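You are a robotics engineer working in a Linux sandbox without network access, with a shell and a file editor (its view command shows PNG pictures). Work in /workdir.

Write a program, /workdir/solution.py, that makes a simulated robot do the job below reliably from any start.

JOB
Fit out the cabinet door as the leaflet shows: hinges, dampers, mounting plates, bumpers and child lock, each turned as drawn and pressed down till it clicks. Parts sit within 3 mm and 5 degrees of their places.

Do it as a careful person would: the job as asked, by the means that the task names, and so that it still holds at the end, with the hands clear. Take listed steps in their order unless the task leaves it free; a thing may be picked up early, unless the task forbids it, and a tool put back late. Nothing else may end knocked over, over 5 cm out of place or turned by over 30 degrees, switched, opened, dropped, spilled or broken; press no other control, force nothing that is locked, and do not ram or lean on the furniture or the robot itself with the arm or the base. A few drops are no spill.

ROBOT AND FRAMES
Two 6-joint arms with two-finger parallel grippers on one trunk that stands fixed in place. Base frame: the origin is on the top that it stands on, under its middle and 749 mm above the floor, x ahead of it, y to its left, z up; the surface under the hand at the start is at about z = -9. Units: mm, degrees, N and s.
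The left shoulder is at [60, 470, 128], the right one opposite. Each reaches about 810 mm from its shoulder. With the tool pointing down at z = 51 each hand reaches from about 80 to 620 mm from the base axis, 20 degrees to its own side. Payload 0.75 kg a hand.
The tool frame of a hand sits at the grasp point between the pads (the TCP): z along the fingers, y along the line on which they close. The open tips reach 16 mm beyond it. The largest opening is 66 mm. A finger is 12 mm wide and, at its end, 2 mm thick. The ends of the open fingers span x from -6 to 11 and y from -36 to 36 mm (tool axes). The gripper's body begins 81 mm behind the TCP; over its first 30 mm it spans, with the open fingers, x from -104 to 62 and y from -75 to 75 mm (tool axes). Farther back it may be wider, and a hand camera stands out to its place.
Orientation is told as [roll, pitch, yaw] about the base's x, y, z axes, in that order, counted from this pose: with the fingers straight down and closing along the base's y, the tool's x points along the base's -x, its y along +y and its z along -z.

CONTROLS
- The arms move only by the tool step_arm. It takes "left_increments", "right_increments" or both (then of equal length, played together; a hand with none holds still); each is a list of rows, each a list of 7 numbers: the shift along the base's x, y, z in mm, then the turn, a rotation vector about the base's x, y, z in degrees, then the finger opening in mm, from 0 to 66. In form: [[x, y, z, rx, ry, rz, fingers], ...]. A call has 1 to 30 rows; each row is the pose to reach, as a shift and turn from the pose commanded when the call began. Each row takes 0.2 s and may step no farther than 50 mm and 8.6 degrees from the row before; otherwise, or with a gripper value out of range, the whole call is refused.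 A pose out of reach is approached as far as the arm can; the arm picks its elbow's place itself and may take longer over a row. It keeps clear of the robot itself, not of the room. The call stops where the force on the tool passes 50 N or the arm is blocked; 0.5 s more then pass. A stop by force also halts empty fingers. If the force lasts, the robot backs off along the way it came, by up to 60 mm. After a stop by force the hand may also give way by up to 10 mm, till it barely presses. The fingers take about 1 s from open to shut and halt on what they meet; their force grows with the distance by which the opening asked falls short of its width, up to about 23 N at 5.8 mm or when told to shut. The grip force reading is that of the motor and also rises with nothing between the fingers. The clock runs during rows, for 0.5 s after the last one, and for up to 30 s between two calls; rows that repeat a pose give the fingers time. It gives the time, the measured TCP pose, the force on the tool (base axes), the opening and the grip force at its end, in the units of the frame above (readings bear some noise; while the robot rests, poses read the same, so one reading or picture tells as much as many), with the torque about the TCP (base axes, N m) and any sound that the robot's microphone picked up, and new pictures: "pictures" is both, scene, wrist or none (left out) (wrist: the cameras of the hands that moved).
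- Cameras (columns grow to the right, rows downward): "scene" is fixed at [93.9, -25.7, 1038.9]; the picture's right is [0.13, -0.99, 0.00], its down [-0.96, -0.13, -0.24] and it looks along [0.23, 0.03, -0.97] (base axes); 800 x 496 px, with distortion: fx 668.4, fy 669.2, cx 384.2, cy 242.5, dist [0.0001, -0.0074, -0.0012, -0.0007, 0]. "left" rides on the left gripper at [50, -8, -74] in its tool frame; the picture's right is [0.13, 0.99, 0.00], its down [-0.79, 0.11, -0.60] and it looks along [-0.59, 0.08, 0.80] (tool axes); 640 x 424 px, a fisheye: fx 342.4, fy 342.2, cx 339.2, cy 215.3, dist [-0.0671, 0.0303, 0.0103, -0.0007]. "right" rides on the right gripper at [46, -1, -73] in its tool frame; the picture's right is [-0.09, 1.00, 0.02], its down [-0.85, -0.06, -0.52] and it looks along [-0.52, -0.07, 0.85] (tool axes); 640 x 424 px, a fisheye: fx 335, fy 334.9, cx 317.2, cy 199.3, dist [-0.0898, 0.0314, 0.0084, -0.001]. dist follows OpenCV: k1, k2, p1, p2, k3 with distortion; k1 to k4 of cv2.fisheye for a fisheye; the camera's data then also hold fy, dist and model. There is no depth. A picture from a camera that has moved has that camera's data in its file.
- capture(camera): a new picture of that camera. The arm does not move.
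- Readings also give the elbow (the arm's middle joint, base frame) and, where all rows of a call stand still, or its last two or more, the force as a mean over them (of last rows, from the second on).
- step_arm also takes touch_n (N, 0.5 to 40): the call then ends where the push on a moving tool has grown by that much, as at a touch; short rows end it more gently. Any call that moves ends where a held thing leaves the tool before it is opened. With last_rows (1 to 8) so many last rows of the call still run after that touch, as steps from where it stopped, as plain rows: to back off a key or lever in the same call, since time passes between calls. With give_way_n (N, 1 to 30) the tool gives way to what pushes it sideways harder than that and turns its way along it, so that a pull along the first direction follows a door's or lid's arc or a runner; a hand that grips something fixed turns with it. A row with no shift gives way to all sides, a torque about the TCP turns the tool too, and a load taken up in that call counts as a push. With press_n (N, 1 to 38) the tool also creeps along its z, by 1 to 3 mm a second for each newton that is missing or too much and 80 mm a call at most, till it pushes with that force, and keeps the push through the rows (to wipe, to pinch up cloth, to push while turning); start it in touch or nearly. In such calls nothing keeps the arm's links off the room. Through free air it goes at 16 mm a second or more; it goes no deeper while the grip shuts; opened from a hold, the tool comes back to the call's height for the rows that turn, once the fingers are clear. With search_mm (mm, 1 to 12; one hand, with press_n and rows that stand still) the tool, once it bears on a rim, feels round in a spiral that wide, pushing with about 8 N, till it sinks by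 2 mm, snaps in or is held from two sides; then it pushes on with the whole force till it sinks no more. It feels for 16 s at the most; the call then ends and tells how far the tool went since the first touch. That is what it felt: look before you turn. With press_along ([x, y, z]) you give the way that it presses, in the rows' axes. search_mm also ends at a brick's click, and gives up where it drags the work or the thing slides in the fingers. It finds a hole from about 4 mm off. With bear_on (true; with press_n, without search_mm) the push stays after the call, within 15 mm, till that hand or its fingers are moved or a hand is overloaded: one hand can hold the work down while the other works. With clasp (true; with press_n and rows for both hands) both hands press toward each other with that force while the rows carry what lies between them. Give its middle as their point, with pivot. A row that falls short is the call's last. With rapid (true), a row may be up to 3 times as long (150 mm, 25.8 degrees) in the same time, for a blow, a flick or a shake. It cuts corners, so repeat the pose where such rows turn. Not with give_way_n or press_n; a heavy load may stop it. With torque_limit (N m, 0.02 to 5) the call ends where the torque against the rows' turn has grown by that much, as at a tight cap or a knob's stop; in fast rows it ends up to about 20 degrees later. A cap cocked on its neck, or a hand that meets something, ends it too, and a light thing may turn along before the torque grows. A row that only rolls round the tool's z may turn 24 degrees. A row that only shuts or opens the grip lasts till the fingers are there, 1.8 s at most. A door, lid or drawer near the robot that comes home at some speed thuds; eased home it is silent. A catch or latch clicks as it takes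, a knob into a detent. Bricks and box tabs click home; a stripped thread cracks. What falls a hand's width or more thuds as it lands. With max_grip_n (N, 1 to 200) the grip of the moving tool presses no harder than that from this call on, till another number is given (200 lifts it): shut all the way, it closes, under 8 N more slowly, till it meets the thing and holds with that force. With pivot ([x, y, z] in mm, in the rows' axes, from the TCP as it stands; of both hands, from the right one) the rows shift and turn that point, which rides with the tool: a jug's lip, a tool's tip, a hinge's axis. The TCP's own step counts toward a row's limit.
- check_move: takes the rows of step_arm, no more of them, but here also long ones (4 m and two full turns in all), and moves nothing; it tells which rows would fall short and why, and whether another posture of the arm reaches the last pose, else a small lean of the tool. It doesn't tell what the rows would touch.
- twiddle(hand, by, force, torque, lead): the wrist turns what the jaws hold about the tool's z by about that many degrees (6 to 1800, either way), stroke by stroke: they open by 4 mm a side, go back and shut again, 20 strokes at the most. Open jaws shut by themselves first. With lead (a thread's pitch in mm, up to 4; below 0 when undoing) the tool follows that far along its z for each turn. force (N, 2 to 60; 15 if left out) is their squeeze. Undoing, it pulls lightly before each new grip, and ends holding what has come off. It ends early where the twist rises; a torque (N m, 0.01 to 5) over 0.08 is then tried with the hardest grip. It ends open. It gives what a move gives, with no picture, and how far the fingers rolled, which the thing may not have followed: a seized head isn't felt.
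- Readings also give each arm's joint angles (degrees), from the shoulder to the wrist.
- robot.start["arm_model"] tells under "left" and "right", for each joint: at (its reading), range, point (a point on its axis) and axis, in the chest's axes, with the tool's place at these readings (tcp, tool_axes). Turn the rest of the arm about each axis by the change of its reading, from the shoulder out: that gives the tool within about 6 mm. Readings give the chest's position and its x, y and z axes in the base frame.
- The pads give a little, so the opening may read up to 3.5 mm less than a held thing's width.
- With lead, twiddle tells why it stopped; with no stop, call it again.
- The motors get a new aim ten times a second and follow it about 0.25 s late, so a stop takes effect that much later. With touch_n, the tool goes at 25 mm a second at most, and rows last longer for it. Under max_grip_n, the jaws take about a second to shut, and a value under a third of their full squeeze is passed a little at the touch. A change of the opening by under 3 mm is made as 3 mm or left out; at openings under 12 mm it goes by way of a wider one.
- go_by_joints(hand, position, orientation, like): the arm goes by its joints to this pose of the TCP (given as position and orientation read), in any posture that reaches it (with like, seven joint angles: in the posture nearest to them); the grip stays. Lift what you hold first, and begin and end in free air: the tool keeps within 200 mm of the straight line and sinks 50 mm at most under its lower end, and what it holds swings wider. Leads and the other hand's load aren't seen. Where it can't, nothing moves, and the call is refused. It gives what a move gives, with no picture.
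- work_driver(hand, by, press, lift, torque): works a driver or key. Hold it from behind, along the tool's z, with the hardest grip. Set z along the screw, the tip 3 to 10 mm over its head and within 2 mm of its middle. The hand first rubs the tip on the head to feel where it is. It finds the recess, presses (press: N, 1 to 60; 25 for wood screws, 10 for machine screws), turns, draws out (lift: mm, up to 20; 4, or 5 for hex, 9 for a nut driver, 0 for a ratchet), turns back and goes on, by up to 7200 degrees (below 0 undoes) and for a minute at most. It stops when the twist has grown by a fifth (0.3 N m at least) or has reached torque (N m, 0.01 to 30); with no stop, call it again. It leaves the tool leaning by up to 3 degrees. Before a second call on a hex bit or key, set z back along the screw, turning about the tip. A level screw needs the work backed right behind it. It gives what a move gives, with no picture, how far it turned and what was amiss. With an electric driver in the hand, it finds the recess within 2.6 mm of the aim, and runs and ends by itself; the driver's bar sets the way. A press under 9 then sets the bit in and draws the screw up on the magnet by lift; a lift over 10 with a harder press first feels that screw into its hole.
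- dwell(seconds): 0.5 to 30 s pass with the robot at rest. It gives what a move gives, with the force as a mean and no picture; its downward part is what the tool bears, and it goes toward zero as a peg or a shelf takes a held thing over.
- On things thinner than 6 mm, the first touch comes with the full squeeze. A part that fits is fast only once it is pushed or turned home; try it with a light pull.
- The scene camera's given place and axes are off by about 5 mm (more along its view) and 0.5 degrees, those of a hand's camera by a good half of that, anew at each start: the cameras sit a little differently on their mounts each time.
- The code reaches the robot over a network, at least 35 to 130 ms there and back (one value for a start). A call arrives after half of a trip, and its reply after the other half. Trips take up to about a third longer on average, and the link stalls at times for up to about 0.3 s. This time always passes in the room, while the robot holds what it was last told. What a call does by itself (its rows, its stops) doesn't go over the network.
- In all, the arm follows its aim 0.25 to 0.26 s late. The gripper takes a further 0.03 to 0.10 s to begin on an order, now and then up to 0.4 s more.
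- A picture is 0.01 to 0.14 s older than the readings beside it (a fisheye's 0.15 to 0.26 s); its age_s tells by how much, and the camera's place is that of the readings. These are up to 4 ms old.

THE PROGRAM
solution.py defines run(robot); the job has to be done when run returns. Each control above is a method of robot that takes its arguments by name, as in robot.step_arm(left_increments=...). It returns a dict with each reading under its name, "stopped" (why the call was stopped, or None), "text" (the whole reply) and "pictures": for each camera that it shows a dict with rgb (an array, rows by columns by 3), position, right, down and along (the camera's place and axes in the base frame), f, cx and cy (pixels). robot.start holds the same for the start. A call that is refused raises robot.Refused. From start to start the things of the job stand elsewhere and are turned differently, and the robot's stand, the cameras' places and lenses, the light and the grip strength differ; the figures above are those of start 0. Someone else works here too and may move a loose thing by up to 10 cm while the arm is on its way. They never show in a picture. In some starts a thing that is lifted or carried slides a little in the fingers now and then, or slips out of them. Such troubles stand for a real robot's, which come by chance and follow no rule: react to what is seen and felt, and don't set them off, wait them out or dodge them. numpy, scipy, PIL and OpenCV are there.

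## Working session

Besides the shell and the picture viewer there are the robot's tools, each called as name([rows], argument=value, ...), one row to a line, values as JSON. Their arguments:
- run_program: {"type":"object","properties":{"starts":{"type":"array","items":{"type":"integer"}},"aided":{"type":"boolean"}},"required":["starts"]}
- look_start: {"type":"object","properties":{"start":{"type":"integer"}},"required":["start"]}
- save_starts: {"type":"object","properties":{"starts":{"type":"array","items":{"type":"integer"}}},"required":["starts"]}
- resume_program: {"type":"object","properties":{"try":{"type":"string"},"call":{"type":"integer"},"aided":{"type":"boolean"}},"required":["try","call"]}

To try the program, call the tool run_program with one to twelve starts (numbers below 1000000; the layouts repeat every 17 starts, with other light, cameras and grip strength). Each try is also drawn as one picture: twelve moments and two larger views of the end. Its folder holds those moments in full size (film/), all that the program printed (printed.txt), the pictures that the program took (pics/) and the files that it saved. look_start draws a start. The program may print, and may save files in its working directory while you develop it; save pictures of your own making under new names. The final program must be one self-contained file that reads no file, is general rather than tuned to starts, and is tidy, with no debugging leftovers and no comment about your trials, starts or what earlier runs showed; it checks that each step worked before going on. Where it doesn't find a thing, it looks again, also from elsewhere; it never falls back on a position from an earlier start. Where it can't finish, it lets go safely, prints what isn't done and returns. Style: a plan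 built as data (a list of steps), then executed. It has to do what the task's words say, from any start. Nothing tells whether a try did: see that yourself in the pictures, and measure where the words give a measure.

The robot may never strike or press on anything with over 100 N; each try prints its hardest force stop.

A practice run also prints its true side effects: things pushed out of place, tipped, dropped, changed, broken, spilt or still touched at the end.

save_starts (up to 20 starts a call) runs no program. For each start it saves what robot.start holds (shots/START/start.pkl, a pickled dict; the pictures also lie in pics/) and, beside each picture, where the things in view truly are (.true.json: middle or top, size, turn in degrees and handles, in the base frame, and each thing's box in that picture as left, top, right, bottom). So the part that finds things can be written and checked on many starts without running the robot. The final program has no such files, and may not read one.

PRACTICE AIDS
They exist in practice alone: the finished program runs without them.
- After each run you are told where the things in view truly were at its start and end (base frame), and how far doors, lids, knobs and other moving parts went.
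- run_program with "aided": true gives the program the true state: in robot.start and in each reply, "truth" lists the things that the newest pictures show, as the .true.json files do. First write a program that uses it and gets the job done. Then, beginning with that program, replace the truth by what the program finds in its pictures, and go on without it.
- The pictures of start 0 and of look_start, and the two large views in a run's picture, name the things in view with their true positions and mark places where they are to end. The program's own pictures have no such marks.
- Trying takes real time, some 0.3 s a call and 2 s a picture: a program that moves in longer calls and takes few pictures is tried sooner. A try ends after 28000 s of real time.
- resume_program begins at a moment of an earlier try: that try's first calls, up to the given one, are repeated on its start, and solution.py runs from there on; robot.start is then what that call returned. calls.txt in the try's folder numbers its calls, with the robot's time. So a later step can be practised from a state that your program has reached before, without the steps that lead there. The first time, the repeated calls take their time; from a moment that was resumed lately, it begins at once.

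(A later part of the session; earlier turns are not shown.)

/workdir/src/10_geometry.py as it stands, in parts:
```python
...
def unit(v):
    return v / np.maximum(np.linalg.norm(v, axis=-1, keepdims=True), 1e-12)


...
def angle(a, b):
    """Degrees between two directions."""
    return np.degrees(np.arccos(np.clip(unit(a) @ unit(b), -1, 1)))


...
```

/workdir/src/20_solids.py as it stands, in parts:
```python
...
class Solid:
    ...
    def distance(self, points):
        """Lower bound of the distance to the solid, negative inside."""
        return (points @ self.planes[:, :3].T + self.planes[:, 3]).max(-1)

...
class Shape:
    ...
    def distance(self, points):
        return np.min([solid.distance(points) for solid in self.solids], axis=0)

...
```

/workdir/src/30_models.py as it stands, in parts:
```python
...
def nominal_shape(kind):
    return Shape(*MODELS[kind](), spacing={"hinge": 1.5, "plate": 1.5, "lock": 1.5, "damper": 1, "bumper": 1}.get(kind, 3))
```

View /workdir/tmp/m.png

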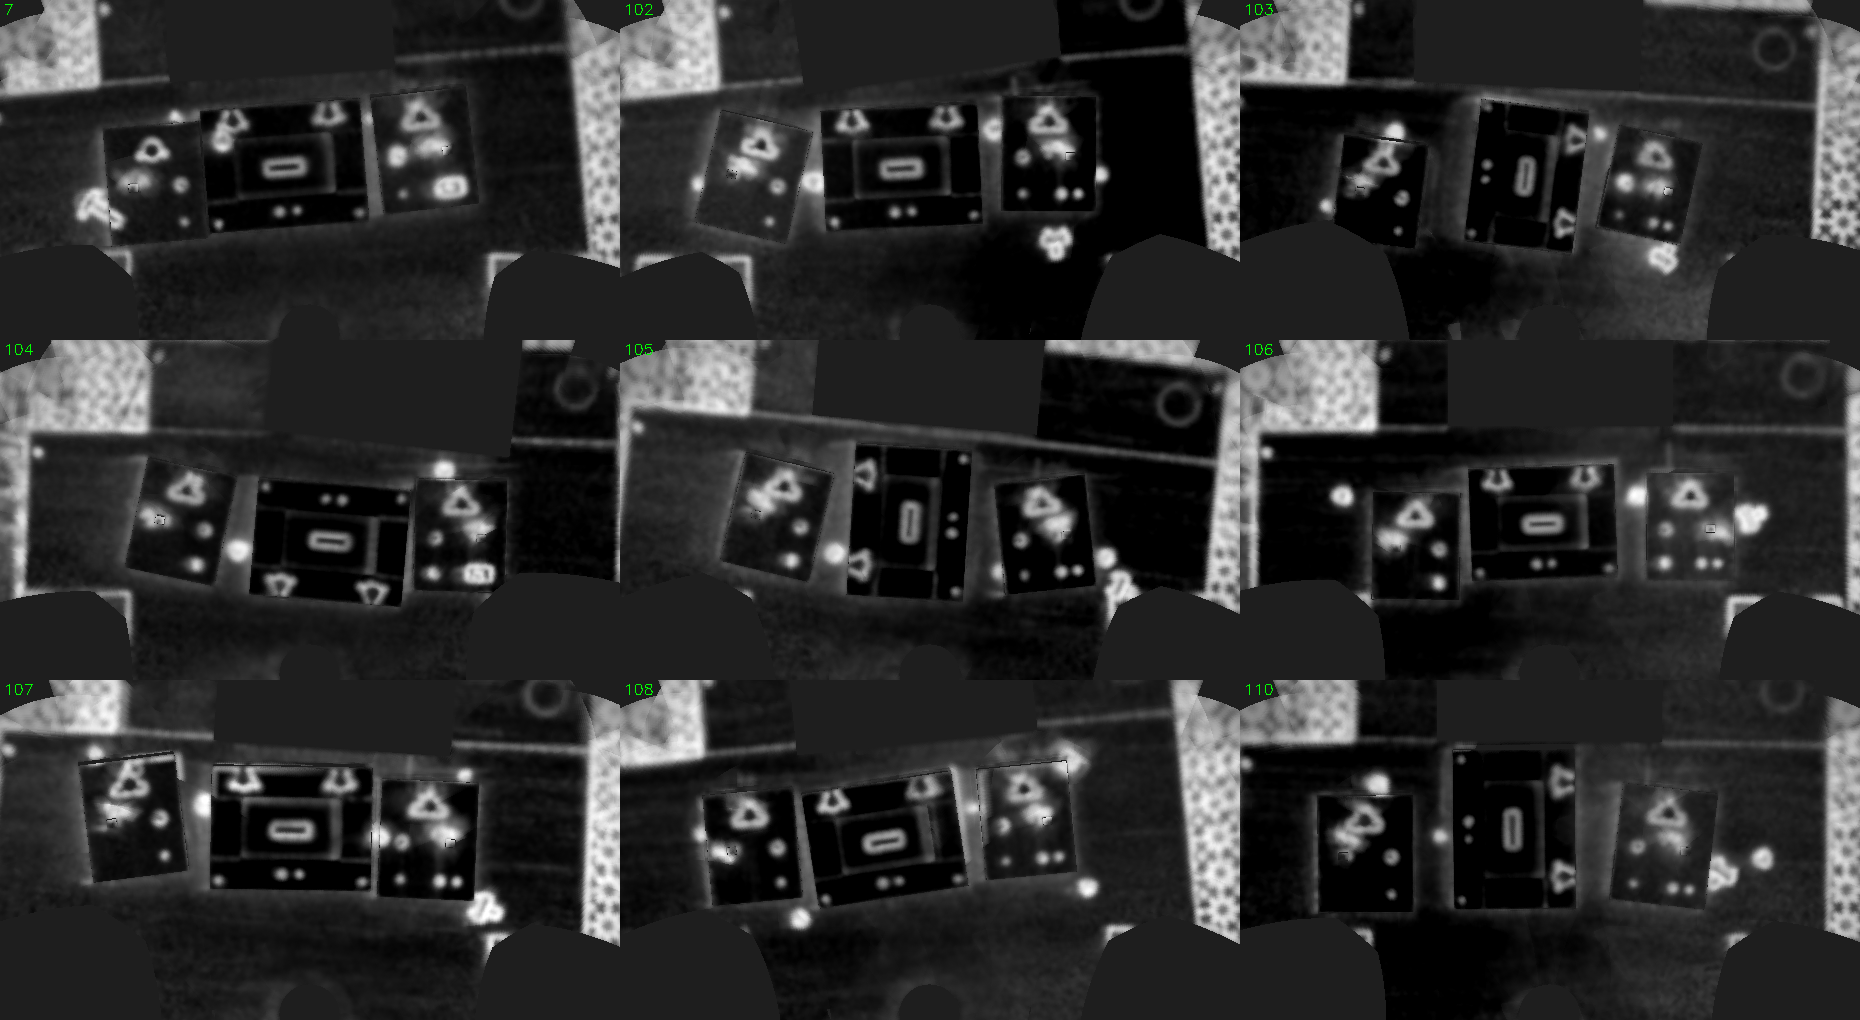

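```bash
cd /workdir/dev && cat > r1.py <<'E'
from off import *
for k in ('hinge','damper','plate','bumper','lock'):
    sh=nominal_shape(k); g=np.random.default_rng(0).uniform(-1,1,(200000,3))*sh.half+sh.centre; com=g[sh.distance(g)<0].mean(0); print(k,com,sh.centre,len(sh.points))
    H=ConvexHull(sh.corners)
    for e in np.unique(H.equations.round(3),axis=0):
        n=unit(e[:3]); h=sh.corners@n; foot=sh.corners[h>h.max()-.05]; B=np.linalg.svd(n[None])[2][1:]
        try: m=-(ConvexHull(foot@B.T).equations@np.r_[B@com,1]).max()
        except: continue
        if m>.3: print('   up',-n,'tilt %.0f margin %.1f height %.1f topple %.0f'%(angle(-n,Z),m,h.max()-com@n,np.degrees(np.arctan2(m,h.max()-com@n))))
E
python3 r1.py | grep -v "topple [0-5]$"
```

```text
hinge [ 0.03  5.07 17.07] [ 0.   1.7 27.5] 1641
   up [ 0.77 -0.64  0.  ] tilt 90 margin 3.7 height 17.9 topple 12
   up [ 0.    0.94 -0.33] tilt 109 margin 18.5 height 17.7 topple 46
   up [0. 0. 1.] tilt 0 margin 10.9 height 28.1 topple 21
   up [-0.   -0.98  0.19] tilt 79 margin 3.2 height 16.9 topple 11
   up [-0.77 -0.64 -0.  ] tilt 90 margin 3.7 height 17.8 topple 12
damper [0.   0.4  8.33] [0.   1.78 5.9 ] 734
   up [ 1. -0.  0.] tilt 90 margin 5.8 height 11.9 topple 26
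   up [ 0.  1. -0.] tilt 90 margin 5.8 height 9.3 topple 32
   up [0. 0. 1.] tilt 0 margin 3.3 height 15.7 topple 12
   up [ 0. -0. -1.] tilt 180 margin 6.1 height 10.9 topple 29
   up [ 0.   -0.95  0.32] tilt 72 margin 1.6 height 11.1 topple 8
   up [-1.  0. -0.] tilt 90 margin 5.8 height 11.9 topple 26
plate [ 0.05  3.15 28.91] [ 0.    6.45 26.  ] 700
   up [0. 1. 0.] tilt 90 margin 5.3 height 6.8 topple 38
   up [ 0.   -0.79 -0.61] tilt 128 margin 3.1 height 14.6 topple 12
   up [ 0.   -0.91  0.41] tilt 66 margin 5.5 height 12.3 topple 24
bumper [-0.01 -0.01  3.65] [0.  0.  0.5] 560
   up [1.  0.1 0. ] tilt 90 margin 0.7 height 6.9 topple 6
   up [ 1.  -0.1  0. ] tilt 90 margin 0.7 height 6.9 topple 6
   up [ 0.96  0.29 -0.  ] tilt 90 margin 0.7 height 6.9 topple 6
   up [ 0.96 -0.29  0.  ] tilt 90 margin 0.7 height 6.9 topple 6
   up [0.88 0.47 0.  ] tilt 90 margin 0.7 height 6.9 topple 6
   up [ 0.88 -0.47 -0.  ] tilt 90 margin 0.7 height 6.9 topple 6
   up [0.77 0.63 0.  ] tilt 90 margin 0.7 height 6.9 topple 6
   up [ 0.77 -0.63  0.  ] tilt 90 margin 0.7 height 6.9 topple 6
   up [ 0.63  0.77 -0.  ] tilt 90 margin 0.7 height 6.9 topple 6
   up [ 0.63 -0.77 -0.  ] tilt 90 margin 0.7 height 6.9 topple 6
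   up [0.47 0.88 0.  ] tilt 90 margin 0.7 height 6.9 topple 6
   up [ 0.47 -0.88  0.  ] tilt 90 margin 0.7 height 6.9 topple 6
   up [ 0.29  0.96 -0.  ] tilt 90 margin 0.7 height 6.9 topple 6
   up [ 0.29 -0.96  0.  ] tilt 90 margin 0.7 height 6.9 topple 6
   up [ 0.1  1.  -0. ] tilt 90 margin 0.7 height 6.9 topple 6
   up [ 0.1 -1.   0. ] tilt 90 margin 0.7 height 6.9 topple 6
   up [-0. -0.  1.] tilt 0 margin 1.5 height 11.6 topple 7
   up [ 0.  0. -1.] tilt 180 margin 6.1 height 5.4 topple 49
   up [-0.1  1.   0. ] tilt 90 margin 0.7 height 6.9 topple 6
   up [-0.1 -1.  -0. ] tilt 90 margin 0.7 height 6.9 topple 6
   up [-0.29  0.96 -0.  ] tilt 90 margin 0.7 height 6.9 topple 6
   up [-0.29 -0.96 -0.  ] tilt 90 margin 0.7 height 6.9 topple 6
   up [-0.47  0.88  0.  ] tilt 90 margin 0.7 height 6.9 topple 6
   up [-0.47 -0.88  0.  ] tilt 90 margin 0.7 height 6.9 topple 6
   up [-0.63  0.77  0.  ] tilt 90 margin 0.7 height 6.9 topple 6
   up [-0.63 -0.77 -0.  ] tilt 90 margin 0.7 height 6.9 topple 6
   up [-0.77  0.63 -0.  ] tilt 90 margin 0.7 height 6.9 topple 6
   up [-0.77 -0.63 -0.  ] tilt 90 margin 0.7 height 6.9 topple 6
   up [-0.88  0.47  0.  ] tilt 90 margin 0.7 height 6.9 topple 6
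   up [-0.88 -0.47  0.  ] tilt 90 margin 0.7 height 6.9 topple 6
   up [-0.96  0.29  0.  ] tilt 90 margin 0.7 height 6.9 topple 6
   up [-0.96 -0.29 -0.  ] tilt 90 margin 0.7 height 6.9 topple 6
   up [-1.   0.1 -0. ] tilt 90 margin 0.7 height 6.9 topple 6
   up [-1.  -0.1  0. ] tilt 90 margin 0.7 height 6.9 topple 6
lock [-0.35 -0.19  9.68] [ 0.  0. 15.] 900
   up [ 1. -0.  0.] tilt 90 margin 3.7 height 22.7 topple 9
   up [ 0.87 -0.   -0.5 ] tilt 120 margin 7.8 height 21.5 topple 20
   up [-0.  1.  0.] tilt 90 margin 3.7 height 12.8 topple 16
   up [0.   0.82 0.58] tilt 55 margin 1.6 height 14.5 topple 6
   up [-0. -0.  1.] tilt 0 margin 2.6 height 19.7 topple 8
   up [ 0.   -0.82  0.58] tilt 55 margin 1.9 height 14.9 topple 7
   up [-0.   -0.92 -0.38] tilt 113 margin 1.6 height 13.6 topple 7
   up [ 0. -1.  0.] tilt 90 margin 3.7 height 13.2 topple 16
   up [-0.87 -0.   -0.5 ] tilt 120 margin 7.7 height 22.1 topple 19
   up [-1.  0.  0.] tilt 90 margin 3.7 height 23.3 topple 9
```

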